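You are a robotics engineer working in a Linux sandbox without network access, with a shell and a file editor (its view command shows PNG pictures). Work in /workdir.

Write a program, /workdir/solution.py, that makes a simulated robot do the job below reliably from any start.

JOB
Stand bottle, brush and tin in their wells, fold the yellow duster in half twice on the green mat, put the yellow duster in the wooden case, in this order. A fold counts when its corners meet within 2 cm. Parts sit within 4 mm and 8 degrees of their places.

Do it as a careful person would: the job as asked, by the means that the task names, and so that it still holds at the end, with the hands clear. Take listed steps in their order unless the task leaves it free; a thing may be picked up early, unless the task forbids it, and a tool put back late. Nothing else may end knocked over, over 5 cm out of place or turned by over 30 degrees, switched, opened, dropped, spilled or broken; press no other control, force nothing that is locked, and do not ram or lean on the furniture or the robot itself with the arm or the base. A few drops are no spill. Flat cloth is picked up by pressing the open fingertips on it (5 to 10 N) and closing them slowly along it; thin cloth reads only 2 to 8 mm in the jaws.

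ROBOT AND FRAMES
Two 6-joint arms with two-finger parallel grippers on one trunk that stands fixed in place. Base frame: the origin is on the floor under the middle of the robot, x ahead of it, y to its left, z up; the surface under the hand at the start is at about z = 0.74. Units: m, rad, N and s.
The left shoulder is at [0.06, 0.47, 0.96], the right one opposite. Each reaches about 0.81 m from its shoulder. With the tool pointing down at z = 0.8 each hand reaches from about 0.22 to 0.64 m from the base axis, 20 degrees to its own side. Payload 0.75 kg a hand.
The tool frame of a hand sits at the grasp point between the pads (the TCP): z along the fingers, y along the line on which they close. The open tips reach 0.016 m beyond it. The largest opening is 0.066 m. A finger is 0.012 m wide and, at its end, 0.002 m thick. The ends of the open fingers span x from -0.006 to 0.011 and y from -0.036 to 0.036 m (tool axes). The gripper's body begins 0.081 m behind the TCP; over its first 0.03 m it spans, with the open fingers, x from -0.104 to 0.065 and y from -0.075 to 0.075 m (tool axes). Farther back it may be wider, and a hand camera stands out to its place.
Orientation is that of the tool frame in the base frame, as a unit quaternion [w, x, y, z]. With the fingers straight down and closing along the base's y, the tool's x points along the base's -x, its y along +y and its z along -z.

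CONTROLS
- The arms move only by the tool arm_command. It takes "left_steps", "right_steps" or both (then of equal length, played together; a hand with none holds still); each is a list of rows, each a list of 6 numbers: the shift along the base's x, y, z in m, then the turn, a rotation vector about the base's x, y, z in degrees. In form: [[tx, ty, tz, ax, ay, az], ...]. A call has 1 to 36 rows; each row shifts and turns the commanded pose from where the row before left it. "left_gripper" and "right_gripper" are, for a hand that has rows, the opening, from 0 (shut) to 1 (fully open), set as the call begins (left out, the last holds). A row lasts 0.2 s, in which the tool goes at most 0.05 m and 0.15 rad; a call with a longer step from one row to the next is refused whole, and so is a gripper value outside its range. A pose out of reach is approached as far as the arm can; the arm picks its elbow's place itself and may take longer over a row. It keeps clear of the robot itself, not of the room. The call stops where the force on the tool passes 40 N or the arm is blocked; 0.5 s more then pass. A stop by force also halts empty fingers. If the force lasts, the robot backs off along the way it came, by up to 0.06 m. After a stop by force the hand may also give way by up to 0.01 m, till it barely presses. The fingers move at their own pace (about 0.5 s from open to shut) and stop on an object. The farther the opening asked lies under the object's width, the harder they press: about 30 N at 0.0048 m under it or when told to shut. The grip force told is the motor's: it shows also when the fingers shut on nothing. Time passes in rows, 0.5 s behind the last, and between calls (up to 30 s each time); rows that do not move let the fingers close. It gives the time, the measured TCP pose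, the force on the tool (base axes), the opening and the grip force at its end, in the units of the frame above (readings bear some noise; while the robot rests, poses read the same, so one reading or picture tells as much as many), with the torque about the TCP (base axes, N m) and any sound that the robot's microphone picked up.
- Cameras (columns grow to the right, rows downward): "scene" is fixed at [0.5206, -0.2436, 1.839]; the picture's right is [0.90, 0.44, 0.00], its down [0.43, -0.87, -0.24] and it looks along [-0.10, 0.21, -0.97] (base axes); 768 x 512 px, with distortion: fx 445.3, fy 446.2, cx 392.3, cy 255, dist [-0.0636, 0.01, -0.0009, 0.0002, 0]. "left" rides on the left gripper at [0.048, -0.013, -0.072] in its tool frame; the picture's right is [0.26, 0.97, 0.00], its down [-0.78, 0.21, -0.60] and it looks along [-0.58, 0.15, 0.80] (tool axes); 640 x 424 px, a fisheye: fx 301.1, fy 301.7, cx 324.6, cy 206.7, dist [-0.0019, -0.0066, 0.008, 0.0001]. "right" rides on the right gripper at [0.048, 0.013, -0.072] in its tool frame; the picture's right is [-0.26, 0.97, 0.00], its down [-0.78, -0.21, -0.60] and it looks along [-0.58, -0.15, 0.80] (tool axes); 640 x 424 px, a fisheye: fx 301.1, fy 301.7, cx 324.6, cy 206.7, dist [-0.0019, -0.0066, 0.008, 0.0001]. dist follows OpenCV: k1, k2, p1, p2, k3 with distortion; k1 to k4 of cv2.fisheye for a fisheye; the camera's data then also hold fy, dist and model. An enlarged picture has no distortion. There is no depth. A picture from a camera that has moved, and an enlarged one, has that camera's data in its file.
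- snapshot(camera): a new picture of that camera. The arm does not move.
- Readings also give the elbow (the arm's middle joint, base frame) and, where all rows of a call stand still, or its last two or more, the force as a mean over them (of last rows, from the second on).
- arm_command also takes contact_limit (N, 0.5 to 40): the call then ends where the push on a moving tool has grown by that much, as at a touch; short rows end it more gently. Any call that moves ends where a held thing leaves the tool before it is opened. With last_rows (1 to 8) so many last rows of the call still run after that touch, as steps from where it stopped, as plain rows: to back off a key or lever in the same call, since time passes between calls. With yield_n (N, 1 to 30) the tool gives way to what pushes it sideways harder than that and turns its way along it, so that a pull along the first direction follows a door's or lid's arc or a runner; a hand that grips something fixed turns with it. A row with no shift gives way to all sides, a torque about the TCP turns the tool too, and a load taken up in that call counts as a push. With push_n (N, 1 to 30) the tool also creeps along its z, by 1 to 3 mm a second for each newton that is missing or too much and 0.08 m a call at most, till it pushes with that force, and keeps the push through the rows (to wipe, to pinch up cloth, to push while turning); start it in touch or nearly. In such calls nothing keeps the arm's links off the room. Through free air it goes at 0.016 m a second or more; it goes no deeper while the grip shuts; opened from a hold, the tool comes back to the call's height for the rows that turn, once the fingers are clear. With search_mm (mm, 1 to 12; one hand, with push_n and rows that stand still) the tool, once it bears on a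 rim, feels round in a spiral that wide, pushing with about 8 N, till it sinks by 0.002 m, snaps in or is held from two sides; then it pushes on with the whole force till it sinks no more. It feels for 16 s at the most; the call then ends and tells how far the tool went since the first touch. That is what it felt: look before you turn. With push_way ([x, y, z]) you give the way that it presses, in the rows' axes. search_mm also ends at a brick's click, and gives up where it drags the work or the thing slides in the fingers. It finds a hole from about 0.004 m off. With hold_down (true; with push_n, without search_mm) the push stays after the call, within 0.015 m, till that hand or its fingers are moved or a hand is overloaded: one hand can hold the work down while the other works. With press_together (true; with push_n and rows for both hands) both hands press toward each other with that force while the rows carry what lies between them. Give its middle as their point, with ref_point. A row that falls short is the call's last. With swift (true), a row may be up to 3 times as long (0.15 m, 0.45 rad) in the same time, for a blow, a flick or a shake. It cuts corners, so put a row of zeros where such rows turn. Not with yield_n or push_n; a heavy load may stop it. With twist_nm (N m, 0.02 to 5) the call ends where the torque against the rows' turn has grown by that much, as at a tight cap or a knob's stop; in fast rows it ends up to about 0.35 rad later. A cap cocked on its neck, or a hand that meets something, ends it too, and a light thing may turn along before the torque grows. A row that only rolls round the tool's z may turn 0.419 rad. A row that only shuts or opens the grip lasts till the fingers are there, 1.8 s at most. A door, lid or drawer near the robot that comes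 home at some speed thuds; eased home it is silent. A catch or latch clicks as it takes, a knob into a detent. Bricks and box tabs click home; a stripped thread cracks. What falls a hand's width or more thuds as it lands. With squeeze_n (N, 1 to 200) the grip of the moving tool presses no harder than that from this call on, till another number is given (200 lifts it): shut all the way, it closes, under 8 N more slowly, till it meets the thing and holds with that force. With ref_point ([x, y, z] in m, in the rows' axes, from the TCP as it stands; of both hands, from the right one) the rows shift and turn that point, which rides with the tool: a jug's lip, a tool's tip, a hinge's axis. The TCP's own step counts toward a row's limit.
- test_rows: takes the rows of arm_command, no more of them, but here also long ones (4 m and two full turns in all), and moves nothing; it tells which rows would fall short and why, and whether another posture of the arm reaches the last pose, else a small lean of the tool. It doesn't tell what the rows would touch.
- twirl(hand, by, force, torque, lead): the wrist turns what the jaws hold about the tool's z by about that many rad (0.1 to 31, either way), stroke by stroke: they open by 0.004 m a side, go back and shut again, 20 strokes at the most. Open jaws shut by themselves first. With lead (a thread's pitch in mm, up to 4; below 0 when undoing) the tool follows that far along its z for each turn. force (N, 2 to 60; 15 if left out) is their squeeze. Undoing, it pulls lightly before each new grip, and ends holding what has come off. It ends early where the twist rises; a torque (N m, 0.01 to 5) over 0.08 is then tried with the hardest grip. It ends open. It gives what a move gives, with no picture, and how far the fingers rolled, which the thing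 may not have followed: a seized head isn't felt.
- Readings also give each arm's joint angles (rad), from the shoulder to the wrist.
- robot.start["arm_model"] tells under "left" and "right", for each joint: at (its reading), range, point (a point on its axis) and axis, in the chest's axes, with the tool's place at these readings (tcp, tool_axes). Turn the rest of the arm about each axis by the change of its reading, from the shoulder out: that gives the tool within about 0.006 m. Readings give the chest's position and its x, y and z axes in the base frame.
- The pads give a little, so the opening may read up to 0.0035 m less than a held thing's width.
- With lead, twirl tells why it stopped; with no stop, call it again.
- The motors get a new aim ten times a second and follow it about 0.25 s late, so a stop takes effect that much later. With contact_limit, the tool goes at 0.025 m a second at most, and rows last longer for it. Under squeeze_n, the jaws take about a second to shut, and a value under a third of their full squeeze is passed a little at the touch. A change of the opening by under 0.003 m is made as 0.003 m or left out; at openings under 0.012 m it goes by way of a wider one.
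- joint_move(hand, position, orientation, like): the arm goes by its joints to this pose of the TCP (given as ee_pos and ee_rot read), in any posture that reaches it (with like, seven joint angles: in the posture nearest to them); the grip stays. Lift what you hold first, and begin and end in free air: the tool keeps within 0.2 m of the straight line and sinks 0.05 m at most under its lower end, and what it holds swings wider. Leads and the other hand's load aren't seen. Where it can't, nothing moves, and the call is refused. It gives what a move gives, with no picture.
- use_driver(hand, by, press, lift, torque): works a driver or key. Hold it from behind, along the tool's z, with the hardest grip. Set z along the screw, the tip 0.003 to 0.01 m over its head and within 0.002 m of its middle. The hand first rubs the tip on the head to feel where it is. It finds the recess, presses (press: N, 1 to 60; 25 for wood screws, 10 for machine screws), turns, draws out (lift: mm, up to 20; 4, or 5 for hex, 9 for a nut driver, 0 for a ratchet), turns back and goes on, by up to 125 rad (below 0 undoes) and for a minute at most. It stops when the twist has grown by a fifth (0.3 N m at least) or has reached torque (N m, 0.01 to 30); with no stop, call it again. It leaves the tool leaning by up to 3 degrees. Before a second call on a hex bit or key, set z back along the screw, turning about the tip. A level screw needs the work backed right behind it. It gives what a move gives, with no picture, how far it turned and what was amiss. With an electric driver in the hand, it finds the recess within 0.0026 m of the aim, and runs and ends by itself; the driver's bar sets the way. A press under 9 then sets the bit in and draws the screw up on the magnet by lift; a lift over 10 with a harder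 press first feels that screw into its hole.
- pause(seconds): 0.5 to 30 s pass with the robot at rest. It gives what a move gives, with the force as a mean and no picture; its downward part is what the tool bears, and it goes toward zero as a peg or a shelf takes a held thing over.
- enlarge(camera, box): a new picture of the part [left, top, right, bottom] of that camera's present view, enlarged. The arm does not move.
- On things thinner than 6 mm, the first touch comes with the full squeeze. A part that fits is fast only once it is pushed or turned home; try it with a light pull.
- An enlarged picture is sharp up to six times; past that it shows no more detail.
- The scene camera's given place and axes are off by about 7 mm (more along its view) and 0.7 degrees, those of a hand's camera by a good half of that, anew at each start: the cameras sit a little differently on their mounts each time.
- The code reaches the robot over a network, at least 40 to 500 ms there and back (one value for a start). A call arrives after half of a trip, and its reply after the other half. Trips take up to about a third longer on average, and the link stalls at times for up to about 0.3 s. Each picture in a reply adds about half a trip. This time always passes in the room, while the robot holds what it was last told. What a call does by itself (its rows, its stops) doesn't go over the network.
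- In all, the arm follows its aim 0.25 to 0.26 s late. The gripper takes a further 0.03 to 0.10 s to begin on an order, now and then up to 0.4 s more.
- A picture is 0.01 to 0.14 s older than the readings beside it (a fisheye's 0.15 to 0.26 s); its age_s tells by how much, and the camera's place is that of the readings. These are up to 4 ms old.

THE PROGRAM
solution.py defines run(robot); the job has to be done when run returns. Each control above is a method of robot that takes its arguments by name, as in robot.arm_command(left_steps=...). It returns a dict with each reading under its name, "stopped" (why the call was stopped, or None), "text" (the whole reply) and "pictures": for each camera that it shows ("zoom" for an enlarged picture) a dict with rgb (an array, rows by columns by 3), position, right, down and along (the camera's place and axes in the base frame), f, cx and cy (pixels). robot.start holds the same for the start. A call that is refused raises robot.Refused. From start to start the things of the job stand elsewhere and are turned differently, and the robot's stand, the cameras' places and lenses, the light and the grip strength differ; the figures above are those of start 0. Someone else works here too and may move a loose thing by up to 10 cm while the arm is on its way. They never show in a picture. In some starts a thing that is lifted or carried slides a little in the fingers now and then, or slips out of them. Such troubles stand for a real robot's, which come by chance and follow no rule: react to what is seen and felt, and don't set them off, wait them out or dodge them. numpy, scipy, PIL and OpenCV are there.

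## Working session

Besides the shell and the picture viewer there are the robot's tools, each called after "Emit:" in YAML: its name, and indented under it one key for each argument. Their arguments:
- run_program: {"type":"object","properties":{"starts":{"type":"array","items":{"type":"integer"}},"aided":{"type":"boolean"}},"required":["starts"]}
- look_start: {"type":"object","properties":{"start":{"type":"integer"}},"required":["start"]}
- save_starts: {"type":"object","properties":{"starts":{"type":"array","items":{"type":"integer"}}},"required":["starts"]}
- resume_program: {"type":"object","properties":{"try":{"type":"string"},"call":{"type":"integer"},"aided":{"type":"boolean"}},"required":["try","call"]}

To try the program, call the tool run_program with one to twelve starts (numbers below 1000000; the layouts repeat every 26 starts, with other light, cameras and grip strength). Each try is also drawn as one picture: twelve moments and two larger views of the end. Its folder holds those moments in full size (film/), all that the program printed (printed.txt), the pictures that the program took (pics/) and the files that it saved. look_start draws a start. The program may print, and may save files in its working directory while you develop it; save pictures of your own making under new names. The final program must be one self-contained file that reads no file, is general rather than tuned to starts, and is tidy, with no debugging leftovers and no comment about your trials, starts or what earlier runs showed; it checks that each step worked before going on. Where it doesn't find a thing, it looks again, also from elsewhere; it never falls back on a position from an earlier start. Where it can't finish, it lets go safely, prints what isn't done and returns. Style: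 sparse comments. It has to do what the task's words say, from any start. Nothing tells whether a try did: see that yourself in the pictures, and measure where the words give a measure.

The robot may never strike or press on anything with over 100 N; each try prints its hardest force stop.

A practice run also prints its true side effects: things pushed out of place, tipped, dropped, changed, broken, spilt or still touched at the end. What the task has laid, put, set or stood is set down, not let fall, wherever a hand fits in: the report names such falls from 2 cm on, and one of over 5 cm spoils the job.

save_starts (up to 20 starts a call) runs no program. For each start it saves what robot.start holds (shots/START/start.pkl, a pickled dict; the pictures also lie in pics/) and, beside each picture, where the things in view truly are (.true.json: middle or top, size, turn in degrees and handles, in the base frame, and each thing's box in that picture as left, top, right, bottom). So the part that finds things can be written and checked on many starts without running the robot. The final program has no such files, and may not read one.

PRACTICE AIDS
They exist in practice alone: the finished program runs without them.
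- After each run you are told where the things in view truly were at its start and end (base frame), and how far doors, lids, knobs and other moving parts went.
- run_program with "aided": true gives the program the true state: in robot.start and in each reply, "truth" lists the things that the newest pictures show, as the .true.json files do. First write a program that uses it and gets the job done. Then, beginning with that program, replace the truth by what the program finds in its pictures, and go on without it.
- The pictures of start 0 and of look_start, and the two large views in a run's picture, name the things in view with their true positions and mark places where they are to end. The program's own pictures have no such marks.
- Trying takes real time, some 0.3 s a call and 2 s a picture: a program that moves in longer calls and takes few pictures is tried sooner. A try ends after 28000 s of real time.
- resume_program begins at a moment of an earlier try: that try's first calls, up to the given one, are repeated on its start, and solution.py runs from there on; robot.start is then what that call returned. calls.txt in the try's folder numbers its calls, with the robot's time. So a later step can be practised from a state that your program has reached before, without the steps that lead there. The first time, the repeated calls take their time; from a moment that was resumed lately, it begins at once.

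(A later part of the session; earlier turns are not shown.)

View /workdir/m.png

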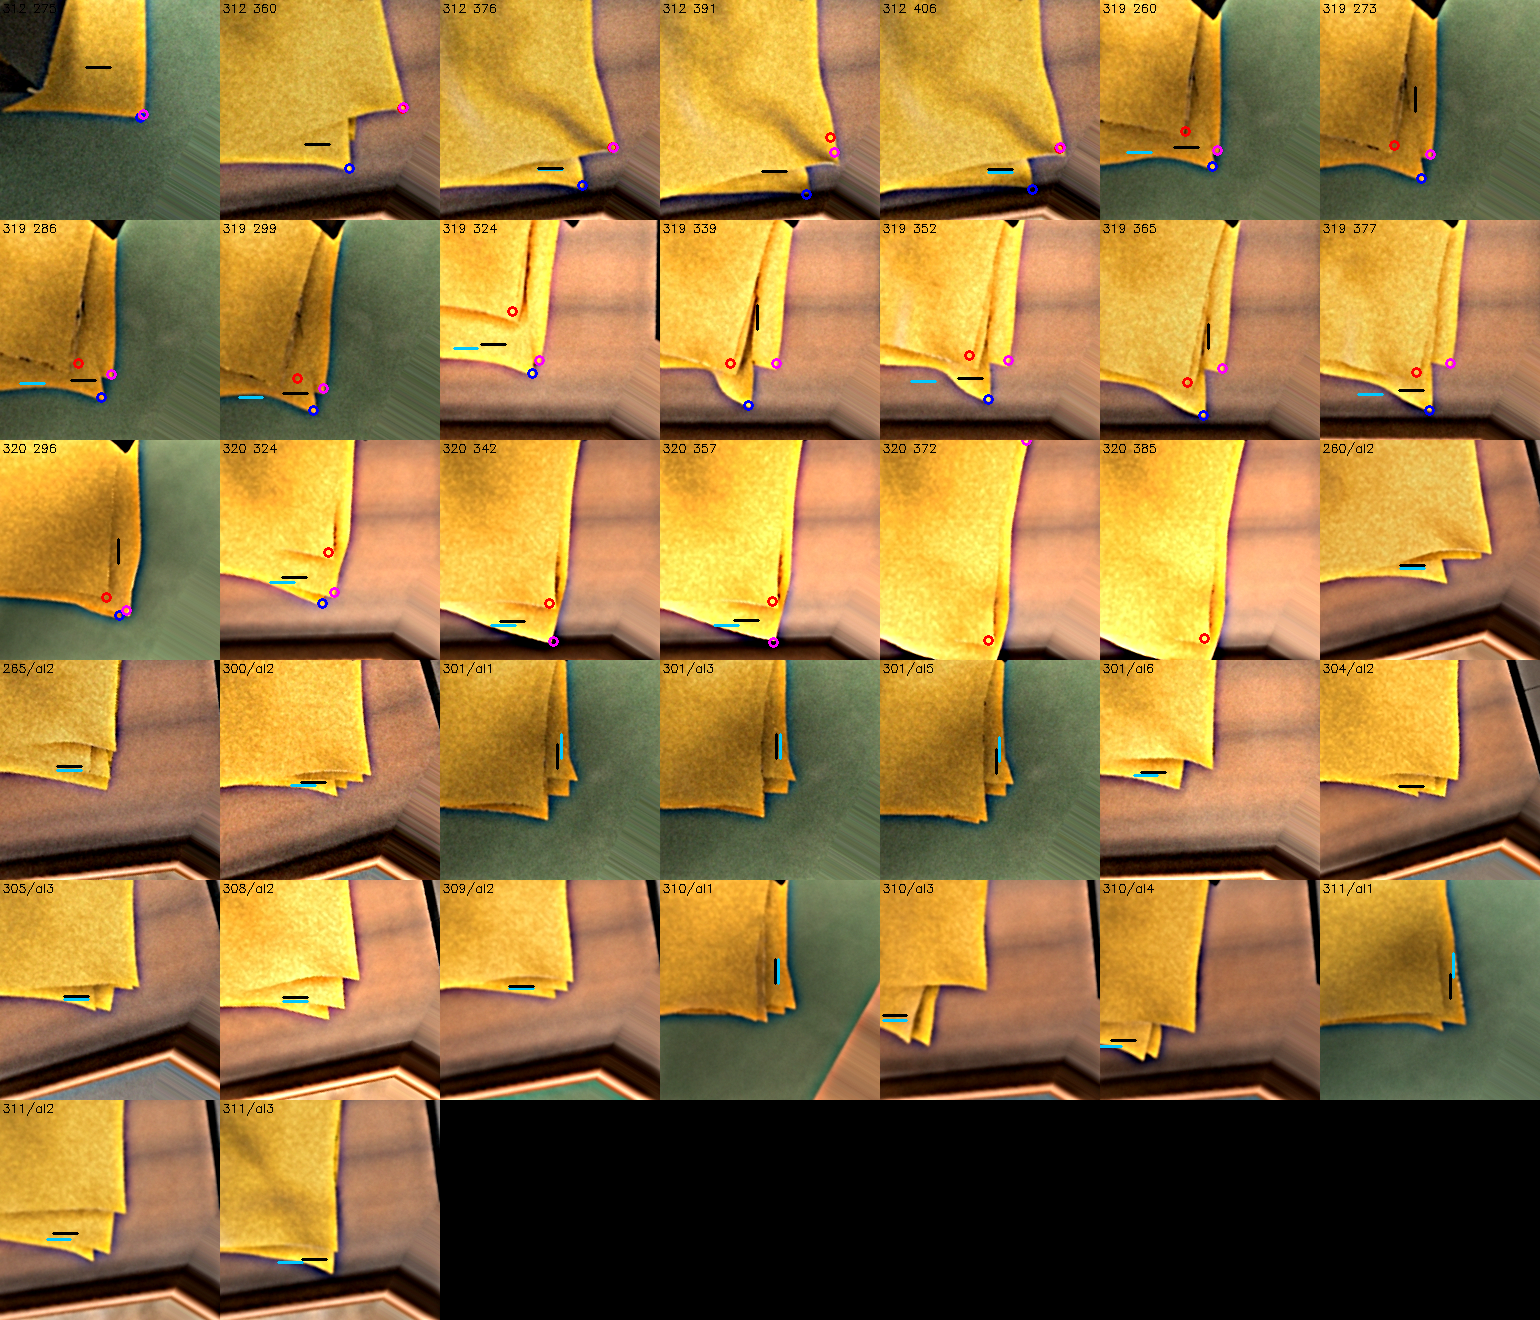

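Emit:
run_program:
  starts: [324,325,326,327,328,329,330,331,332,333,334,335]

```text
start 324: the program ran to its end; ended at 537 s after 340 calls; force stops 1, the hardest at 40 N; side effects: none; picture: runs/152_start324/film.png
truly, at the start (base frame, m): fluid bottle middle [0.653, 0.264, 0.782], turned 36.0 degrees; record brush middle [0.481, 0.302, 0.759], turned 175.0 degrees; putty tin middle [0.284, 0.19, 0.757], turned 169.0 degrees; yellow duster middle [0.485, -0.214, 0.74], its own corners [[0.382, -0.043, 0.741], [0.331, -0.328, 0.741], [0.579, -0.378, 0.741], [0.631, -0.093, 0.743]], 100% lying open; green mat top [0.435, -0.03, 0.74], turned 90.0 degrees; wooden case top [0.496, 0.11, 0.745], turned -90.0 degrees; wooden case middle [0.525, 0.11, 0.755], turned -90.0 degrees; scrap tray middle [0.49, -0.5, 0.752], turned -90.0 degrees
truly, at the end (base frame, m): fluid bottle middle [0.62, 0.184, 0.787], turned 8.0 degrees; record brush middle [0.621, 0.113, 0.764], turned 92.0 degrees; putty tin middle [0.62, 0.04, 0.762], turned 171.0 degrees; yellow duster middle [0.478, 0.099, 0.751], its own corners [[0.527, 0.015, 0.751], [0.523, 0.025, 0.75], [0.518, 0.025, 0.75], [0.531, 0.028, 0.746]], 27% lying open; green mat top [0.435, -0.03, 0.74], turned 90.0 degrees; wooden case top [0.493, 0.108, 0.745], turned -89.0 degrees; switch spacer middle [0.475, -0.668, 0.807], turned -90.0 degrees; switch spacer middle [0.475, -0.732, 0.807], turned -90.0 degrees; green wafer middle [0.475, -0.7, 0.795], turned -90.0 degrees; switch spacer middle [0.475, -0.668, 0.783], turned -90.0 degrees; selector base middle [0.475, -0.7, 0.8], turned -90.0 degrees; scrap tray middle [0.49, -0.5, 0.752], turned -90.0 degrees; new wafer middle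 [0.45, -0.895, 0.765], turned -90.0 degrees

start 325: the program ran to its end; ended at 324 s after 223 calls; force stops 1, the hardest at 40 N; side effects: none; picture: runs/152_start325/film.png
truly, at the start (base frame, m): fluid bottle middle [0.661, 0.303, 0.782], turned -94.0 degrees; record brush middle [0.467, 0.367, 0.759], turned -27.0 degrees; putty tin middle [0.346, 0.286, 0.757], turned -169.0 degrees; yellow duster middle [0.499, -0.167, 0.74], its own corners [[0.367, -0.018, 0.741], [0.369, -0.307, 0.741], [0.622, -0.31, 0.741], [0.62, -0.021, 0.743]], 100% lying open; green mat top [0.435, 0.02, 0.74], turned 90.0 degrees; wooden case top [0.496, 0.16, 0.745], turned -90.0 degrees; wooden case middle [0.525, 0.16, 0.755], turned -90.0 degrees
truly, at the end (base frame, m): fluid bottle middle [0.496, 0.582, 0.787], turned 175.0 degrees; record brush middle [0.493, 0.512, 0.764], turned -92.0 degrees; putty tin middle [0.491, 0.437, 0.762], turned 175.0 degrees; yellow duster middle [0.462, 0.038, 0.743], its own corners [[0.57, 0.148, 0.744], [0.319, 0.028, 0.742], [0.307, 0.028, 0.741], [0.569, 0.151, 0.741]], 53% lying open; green mat top [0.435, 0.02, 0.74], turned 90.0 degrees; wooden case top [0.366, 0.513, 0.745], turned -92.0 degrees; switch spacer middle [0.475, -0.682, 0.807], turned -90.0 degrees; switch spacer middle [0.475, -0.618, 0.807], turned -90.0 degrees; green wafer middle [0.475, -0.65, 0.795], turned -90.0 degrees; switch spacer middle [0.475, -0.618, 0.783], turned -90.0 degrees; wooden case middle [0.395, 0.512, 0.755], turned -92.0 degrees; selector base middle [0.475, -0.65, 0.8], turned -90.0 degrees; new wafer middle [0.45, -0.845, 0.765], turned -90.0 degrees; scrap tray middle [0.49, -0.45, 0.752], turned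 -90.0 degrees; scale plate middle [0.545, -0.845, 0.764], turned -90.0 degrees; parking board middle [0.55, -0.845, 0.751], turned -90.0 degrees
Stopped: the duster is not seen lying open. Not done: fold the duster twice; put the duster in the case; bring the case back to its place.

start 326: the program ran to its end; ended at 596 s after 364 calls; force stops 2, the hardest at 40 N; side effects: none; picture: runs/152_start326/film.png
truly, at the start (base frame, m): fluid bottle middle [0.555, 0.272, 0.782], turned -86.0 degrees; record brush middle [0.319, 0.129, 0.759], turned -114.0 degrees; putty tin middle [0.406, 0.213, 0.757], turned -65.0 degrees; yellow duster middle [0.464, -0.269, 0.74], its own corners [[0.341, -0.111, 0.741], [0.325, -0.4, 0.741], [0.578, -0.42, 0.741], [0.594, -0.132, 0.743]], 100% lying open; green mat top [0.435, -0.08, 0.74], turned 90.0 degrees; wooden case top [0.496, 0.06, 0.745], turned -90.0 degrees; wooden case middle [0.525, 0.06, 0.755], turned -90.0 degrees
truly, at the end (base frame, m): fluid bottle middle [0.624, 0.137, 0.787], turned -116.0 degrees; record brush middle [0.625, 0.067, 0.764], turned -88.0 degrees; putty tin middle [0.624, -0.008, 0.762], turned -67.0 degrees; yellow duster middle [0.494, 0.066, 0.75], its own corners [[0.539, -0.014, 0.749], [0.528, -0.017, 0.752], [0.531, -0.015, 0.755], [0.532, -0.013, 0.746]], 26% lying open; green mat top [0.435, -0.08, 0.74], turned 90.0 degrees; wooden case top [0.498, 0.064, 0.745], turned -90.0 degrees; switch spacer middle [0.475, -0.718, 0.807], turned -90.0 degrees; green wafer middle [0.475, -0.75, 0.795], turned -90.0 degrees; switch spacer middle [0.475, -0.718, 0.783], turned -90.0 degrees; switch spacer middle [0.475, -0.782, 0.807], turned -90.0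 degrees; selector base middle [0.475, -0.75, 0.8], turned -90.0 degrees; scrap tray middle [0.49, -0.55, 0.752], turned -90.0 degrees; new wafer middle [0.45, -0.945, 0.765], turned -90.0 degrees

start 327: the program ran to its end; ended at 494 s after 289 calls; force stops 1, the hardest at 40 N; side effects: none; picture: runs/152_start327/film.png
truly, at the start (base frame, m): fluid bottle middle [0.659, 0.284, 0.782], turned -31.0 degrees; record brush middle [0.485, 0.309, 0.759], turned 45.0 degrees; putty tin middle [0.34, 0.224, 0.757], turned 174.0 degrees; yellow duster middle [0.473, -0.223, 0.74], its own corners [[0.306, -0.115, 0.741], [0.386, -0.393, 0.741], [0.631, -0.328, 0.741], [0.551, -0.051, 0.743]], 100% lying open; green mat top [0.435, -0.03, 0.74], turned 90.0 degrees; wooden case top [0.496, 0.11, 0.745], turned -90.0 degrees; wooden case middle [0.525, 0.11, 0.755], turned -90.0 degrees
truly, at the end (base frame, m): fluid bottle middle [0.618, 0.189, 0.787], turned -148.0 degrees; record brush middle [0.622, 0.117, 0.764], turned -88.0 degrees; putty tin middle [0.622, 0.044, 0.762], turned 176.0 degrees; yellow duster middle [0.503, 0.127, 0.75], its own corners [[0.54, 0.047, 0.749], [0.544, 0.044, 0.753], [0.546, 0.048, 0.753], [0.545, 0.049, 0.746]], 26% lying open; green mat top [0.435, -0.03, 0.74], turned 90.0 degrees; wooden case top [0.494, 0.112, 0.745], turned -88.0 degrees; switch spacer middle [0.475, -0.668, 0.807], turned -90.0 degrees; switch spacer middle [0.475, -0.732, 0.807], turned -90.0 degrees; green wafer middle [0.475, -0.7, 0.795], turned -90.0 degrees; switch spacer middle [0.475, -0.668, 0.783], turned -90.0 degrees; selector base middle [0.475, -0.7, 0.8], turned -90.0 degrees; scrap tray middle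 [0.49, -0.5, 0.752], turned -90.0 degrees; new wafer middle [0.45, -0.895, 0.765], turned -90.0 degrees

start 328: the program ran to its end; ended at 508 s after 299 calls; force stops 0; side effects: none; picture: runs/152_start328/film.png
truly, at the start (base frame, m): fluid bottle middle [0.301, 0.289, 0.782], turned -12.0 degrees; record brush middle [0.623, 0.305, 0.759], turned -163.0 degrees; putty tin middle [0.323, 0.181, 0.757], turned 95.0 degrees; yellow duster middle [0.532, -0.204, 0.74], its own corners [[0.409, -0.048, 0.741], [0.394, -0.337, 0.741], [0.647, -0.355, 0.741], [0.662, -0.067, 0.743]], 100% lying open; green mat top [0.435, -0.03, 0.74], turned 90.0 degrees; wooden case top [0.496, 0.11, 0.745], turned -90.0 degrees; wooden case middle [0.525, 0.11, 0.755], turned -90.0 degrees
truly, at the end (base frame, m): fluid bottle middle [0.628, 0.193, 0.787], turned 61.0 degrees; record brush middle [0.63, 0.12, 0.764], turned 93.0 degrees; putty tin middle [0.633, 0.046, 0.762], turned 76.0 degrees; yellow duster middle [0.504, 0.118, 0.749], its own corners [[0.561, 0.044, 0.749], [0.562, 0.046, 0.751], [0.562, 0.048, 0.752], [0.56, 0.053, 0.746]], 26% lying open; green mat top [0.435, -0.03, 0.74], turned 90.0 degrees; wooden case top [0.504, 0.112, 0.745], turned -87.0 degrees; switch spacer middle [0.475, -0.668, 0.807], turned -90.0 degrees; switch spacer middle [0.475, -0.732, 0.807], turned -90.0 degrees; green wafer middle [0.475, -0.7, 0.795], turned -90.0 degrees; selector base middle [0.475, -0.7, 0.8], turned -90.0 degrees; scrap tray middle [0.49, -0.5, 0.752], turned -90.0 degrees; new wafer middle [0.45, -0.895, 0.765], turned -90.0 degrees

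start 329: the program ran to its end; ended at 537 s after 300 calls; force stops 1, the hardest at 40 N; side effects: none; picture: runs/152_start329/film.png
truly, at the start (base frame, m): fluid bottle middle [0.441, 0.234, 0.782], turned 60.0 degrees; record brush middle [0.558, 0.276, 0.759], turned -19.0 degrees; putty tin middle [0.282, 0.099, 0.757], turned 50.0 degrees; yellow duster middle [0.493, -0.238, 0.74], its own corners [[0.356, -0.094, 0.741], [0.368, -0.383, 0.741], [0.621, -0.378, 0.741], [0.609, -0.089, 0.743]], 100% lying open; green mat top [0.435, -0.08, 0.74], turned 90.0 degrees; wooden case top [0.496, 0.06, 0.745], turned -90.0 degrees; wooden case middle [0.525, 0.06, 0.755], turned -90.0 degrees
truly, at the end (base frame, m): fluid bottle middle [0.63, 0.143, 0.787], turned 47.0 degrees; record brush middle [0.63, 0.073, 0.764], turned -88.0 degrees; putty tin middle [0.634, -0.003, 0.762], turned -7.0 degrees; yellow duster middle [0.486, 0.072, 0.75], its own corners [[0.55, 0.001, 0.747], [0.539, 0.007, 0.752], [0.538, 0.004, 0.752], [0.543, -0.003, 0.746]], 26% lying open; green mat top [0.435, -0.08, 0.74], turned 90.0 degrees; wooden case top [0.504, 0.066, 0.745], turned -88.0 degrees; switch spacer middle [0.475, -0.718, 0.807], turned -90.0 degrees; green wafer middle [0.475, -0.75, 0.795], turned -90.0 degrees; switch spacer middle [0.475, -0.718, 0.783], turned -90.0 degrees; switch spacer middle [0.475, -0.782, 0.807], turned -90.0 degrees; selector base middle [0.475, -0.75, 0.8], turned -90.0 degrees; scrap tray middle [0.49, -0.55, 0.752], turned -90.0 degrees; new wafer middle [0.45, -0.945, 0.765], turned -90.0 degrees

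start 330: the program ran to its end; ended at 488 s after 302 calls; force stops 1, the hardest at 40 N; side effects: none; picture: runs/152_start330/film.png
truly, at the start (base frame, m): fluid bottle middle [0.676, 0.212, 0.782], turned 67.0 degrees; record brush middle [0.582, 0.241, 0.759], turned 87.0 degrees; putty tin middle [0.292, 0.098, 0.757], turned -62.0 degrees; yellow duster middle [0.486, -0.209, 0.74], its own corners [[0.345, -0.069, 0.741], [0.365, -0.357, 0.741], [0.618, -0.346, 0.741], [0.598, -0.057, 0.743]], 100% lying open; green mat top [0.435, -0.08, 0.74], turned 90.0 degrees; wooden case top [0.496, 0.06, 0.745], turned -90.0 degrees; wooden case middle [0.525, 0.06, 0.755], turned -90.0 degrees
truly, at the end (base frame, m): fluid bottle middle [0.626, 0.141, 0.787], turned -50.0 degrees; record brush middle [0.628, 0.068, 0.764], turned 92.0 degrees; putty tin middle [0.63, -0.004, 0.762], turned -106.0 degrees; yellow duster middle [0.517, 0.072, 0.749], its own corners [[0.551, -0.016, 0.748], [0.559, -0.013, 0.752], [0.558, -0.003, 0.752], [0.549, -0.01, 0.746]], 27% lying open; green mat top [0.435, -0.08, 0.74], turned 90.0 degrees; wooden case top [0.501, 0.062, 0.745], turned -88.0 degrees; switch spacer middle [0.475, -0.718, 0.807], turned -90.0 degrees; green wafer middle [0.475, -0.75, 0.795], turned -90.0 degrees; switch spacer middle [0.475, -0.718, 0.783], turned -90.0 degrees; switch spacer middle [0.475, -0.782, 0.807], turned -90.0 degrees; selector base middle [0.475, -0.75, 0.8], turned -90.0 degrees; scrap tray middle [0.49, -0.55, 0.752], turned -90.0 degrees; new wafer middle [0.45, -0.945, 0.765], turned -90.0 degrees

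start 331: the program ran to its end; ended at 111 s after 56 calls; force stops 0; side effects: none; picture: runs/152_start331/film.png
truly, at the start (base frame, m): fluid bottle middle [0.702, 0.215, 0.782], turned -117.0 degrees; record brush middle [0.525, 0.243, 0.759], turned 25.0 degrees; putty tin middle [0.275, 0.2, 0.757], turned 29.0 degrees; yellow duster middle [0.485, -0.251, 0.74], its own corners [[0.381, -0.081, 0.741], [0.332, -0.366, 0.741], [0.581, -0.414, 0.741], [0.63, -0.129, 0.743]], 100% lying open; green mat top [0.435, -0.08, 0.74], turned 90.0 degrees; wooden case top [0.496, 0.06, 0.745], turned -90.0 degrees; wooden case middle [0.525, 0.06, 0.755], turned -90.0 degrees
truly, at the end (base frame, m): fluid bottle middle [0.702, 0.215, 0.782], turned -117.0 degrees; record brush middle [0.525, 0.243, 0.759], turned 25.0 degrees; putty tin middle [0.275, 0.2, 0.757], turned 29.0 degrees; yellow duster middle [0.485, -0.251, 0.74], its own corners [[0.381, -0.081, 0.741], [0.332, -0.366, 0.741], [0.581, -0.414, 0.741], [0.63, -0.129, 0.743]], 100% lying open; green mat top [0.435, -0.08, 0.74], turned 90.0 degrees; wooden case top [0.496, 0.06, 0.745], turned -90.0 degrees; switch spacer middle [0.475, -0.718, 0.807], turned -90.0 degrees; green wafer middle [0.475, -0.75, 0.795], turned -90.0 degrees; switch spacer middle [0.475, -0.718, 0.783], turned -90.0 degrees; switch spacer middle [0.475, -0.782, 0.807], turned -90.0 degrees; selector base middle [0.475, -0.75, 0.8], turned -90.0 degrees; scrap tray middle [0.49, -0.55, 0.752], turned -90.0 degrees; new wafer middle [0.45, -0.945, 0.765], turned -90.0 degrees
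Stopped: the case is not in sight. Not done: stand the bottle in its well; stand the brush in its well; stand the tin in its well; fold the duster twice; put the duster in the case; bring the case back to its place.

start 332: the program ran to its end; ended at 467 s after 271 calls; force stops 1, the hardest at 40 N; side effects: none; picture: runs/152_start332/film.png
truly, at the start (base frame, m): fluid bottle middle [0.482, 0.263, 0.782], turned 15.0 degrees; record brush middle [0.621, 0.289, 0.759], turned 131.0 degrees; putty tin middle [0.306, 0.198, 0.757], turned 34.0 degrees; yellow duster middle [0.546, -0.187, 0.74], its own corners [[0.374, -0.087, 0.741], [0.467, -0.361, 0.741], [0.709, -0.285, 0.741], [0.616, -0.011, 0.743]], 100% lying open; green mat top [0.435, -0.03, 0.74], turned 90.0 degrees; wooden case top [0.496, 0.11, 0.745], turned -90.0 degrees; wooden case middle [0.525, 0.11, 0.755], turned -90.0 degrees
truly, at the end (base frame, m): fluid bottle middle [0.624, 0.189, 0.787], turned 107.0 degrees; record brush middle [0.626, 0.118, 0.764], turned -89.0 degrees; putty tin middle [0.626, 0.044, 0.762], turned 36.0 degrees; yellow duster middle [0.492, 0.122, 0.75], its own corners [[0.522, 0.038, 0.75], [0.529, 0.04, 0.753], [0.527, 0.04, 0.753], [0.518, 0.036, 0.746]], 27% lying open; green mat top [0.435, -0.03, 0.74], turned 90.0 degrees; wooden case top [0.499, 0.114, 0.745], turned -89.0 degrees; switch spacer middle [0.475, -0.668, 0.807], turned -90.0 degrees; switch spacer middle [0.475, -0.732, 0.807], turned -90.0 degrees; green wafer middle [0.475, -0.7, 0.795], turned -90.0 degrees; switch spacer middle [0.475, -0.668, 0.783], turned -90.0 degrees; selector base middle [0.475, -0.7, 0.8], turned -90.0 degrees; new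 wafer middle [0.45, -0.895, 0.765], turned -90.0 degrees; scrap tray middle [0.49, -0.5, 0.752], turned -90.0 degrees

start 333: the program ran to its end; ended at 540 s after 315 calls; force stops 1, the hardest at 40 N; side effects: none; picture: runs/152_start333/film.png
truly, at the start (base frame, m): fluid bottle middle [0.599, 0.287, 0.782], turned 77.0 degrees; record brush middle [0.469, 0.267, 0.759], turned 14.0 degrees; putty tin middle [0.308, 0.208, 0.757], turned 138.0 degrees; yellow duster middle [0.555, -0.184, 0.74], its own corners [[0.452, -0.013, 0.741], [0.401, -0.298, 0.741], [0.649, -0.348, 0.741], [0.701, -0.063, 0.743]], 100% lying open; green mat top [0.435, -0.03, 0.74], turned 90.0 degrees; wooden case top [0.496, 0.11, 0.745], turned -90.0 degrees; wooden case middle [0.525, 0.11, 0.755], turned -90.0 degrees
truly, at the end (base frame, m): fluid bottle middle [0.626, 0.193, 0.787], turned 46.0 degrees; record brush middle [0.629, 0.121, 0.764], turned -88.0 degrees; putty tin middle [0.629, 0.045, 0.762], turned 144.0 degrees; yellow duster middle [0.492, 0.118, 0.75], its own corners [[0.54, 0.046, 0.751], [0.537, 0.043, 0.752], [0.543, 0.045, 0.754], [0.54, 0.044, 0.746]], 26% lying open; green mat top [0.435, -0.03, 0.74], turned 90.0 degrees; wooden case top [0.501, 0.113, 0.745], turned -88.0 degrees; switch spacer middle [0.475, -0.668, 0.807], turned -90.0 degrees; switch spacer middle [0.475, -0.732, 0.807], turned -90.0 degrees; green wafer middle [0.475, -0.7, 0.795], turned -90.0 degrees; switch spacer middle [0.475, -0.668, 0.783], turned -90.0 degrees; selector base middle [0.475, -0.7, 0.8], turned -90.0 degrees; scrap tray middle [0.49, -0.5, 0.752], turned -90.0 degrees; new wafer middle [0.45, -0.895, 0.765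], turned -90.0 degrees

start 334: the program ran to its end; ended at 679 s after 336 calls; force stops 1, the hardest at 40 N; side effects: none; picture: runs/152_start334/film.png
truly, at the start (base frame, m): fluid bottle middle [0.702, 0.239, 0.782], turned -169.0 degrees; record brush middle [0.372, 0.361, 0.759], turned 133.0 degrees; putty tin middle [0.455, 0.34, 0.757], turned 44.0 degrees; yellow duster middle [0.549, -0.146, 0.74], its own corners [[0.435, 0.018, 0.741], [0.403, -0.27, 0.741], [0.655, -0.303, 0.741], [0.686, -0.016, 0.743]], 100% lying open; green mat top [0.435, 0.02, 0.74], turned 90.0 degrees; wooden case top [0.496, 0.16, 0.745], turned -90.0 degrees; wooden case middle [0.525, 0.16, 0.755], turned -90.0 degrees
truly, at the end (base frame, m): fluid bottle middle [0.627, 0.242, 0.787], turned 74.0 degrees; record brush middle [0.63, 0.169, 0.764], turned 92.0 degrees; putty tin middle [0.63, 0.094, 0.762], turned 107.0 degrees; yellow duster middle [0.499, 0.168, 0.751], its own corners [[0.56, 0.111, 0.746], [0.545, 0.086, 0.749], [0.551, 0.091, 0.749], [0.542, 0.094, 0.746]], 26% lying open; green mat top [0.435, 0.02, 0.74], turned 90.0 degrees; wooden case top [0.502, 0.164, 0.745], turned -88.0 degrees; switch spacer middle [0.475, -0.682, 0.807], turned -90.0 degrees; switch spacer middle [0.475, -0.618, 0.807], turned -90.0 degrees; green wafer middle [0.475, -0.65, 0.795], turned -90.0 degrees; switch spacer middle [0.475, -0.618, 0.783], turned -90.0 degrees; selector base middle [0.475, -0.65, 0.8], turned -90.0 degrees; new wafer middle [0.45, -0.845, 0.765], turned -90.0 degrees; scrap tray middle [0.49, -0.45, 0.752], turned -90.0 degrees; scale plate middle [0.545, -0.845, 0.764], turned -90.0 degrees; parking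 board middle [0.55, -0.845, 0.751], turned -90.0 degrees
Stopped: the duster's layers would not slide together. Not done: make the folded duster's corners meet within 2 cm.

start 335: the program ran to its end; ended at 542 s after 280 calls; force stops 1, the hardest at 40 N; side effects: none; picture: runs/152_start335/film.png
truly, at the start (base frame, m): fluid bottle middle [0.688, 0.397, 0.782], turned -106.0 degrees; record brush middle [0.599, 0.39, 0.759], turned 67.0 degrees; putty tin middle [0.378, 0.309, 0.757], turned 149.0 degrees; yellow duster middle [0.565, -0.105, 0.74], its own corners [[0.42, 0.031, 0.741], [0.448, -0.257, 0.741], [0.701, -0.238, 0.741], [0.673, 0.05, 0.743]], 100% lying open; green mat top [0.485, 0.07, 0.74], turned 90.0 degrees; wooden case top [0.546, 0.21, 0.745], turned -90.0 degrees; wooden case middle [0.575, 0.21, 0.755], turned -90.0 degrees
truly, at the end (base frame, m): fluid bottle middle [0.673, 0.295, 0.787], turned -148.0 degrees; record brush middle [0.675, 0.223, 0.764], turned -87.0 degrees; putty tin middle [0.679, 0.149, 0.762], turned 137.0 degrees; yellow duster middle [0.547, 0.226, 0.748], its own corners [[0.596, 0.146, 0.747], [0.6, 0.148, 0.758], [0.593, 0.155, 0.754], [0.59, 0.15, 0.746]], 27% lying open; green mat top [0.485, 0.07, 0.74], turned 90.0 degrees; wooden case top [0.548, 0.216, 0.745], turned -88.0 degrees; switch spacer middle [0.525, -0.632, 0.807], turned -90.0 degrees; green wafer middle [0.525, -0.6, 0.795], turned -90.0 degrees; switch spacer middle [0.525, -0.632, 0.783], turned -90.0 degrees; new wafer middle [0.5, -0.795, 0.765], turned -90.0 degrees; selector base middle [0.525, -0.6, 0.8], turned -90.0 degrees
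```

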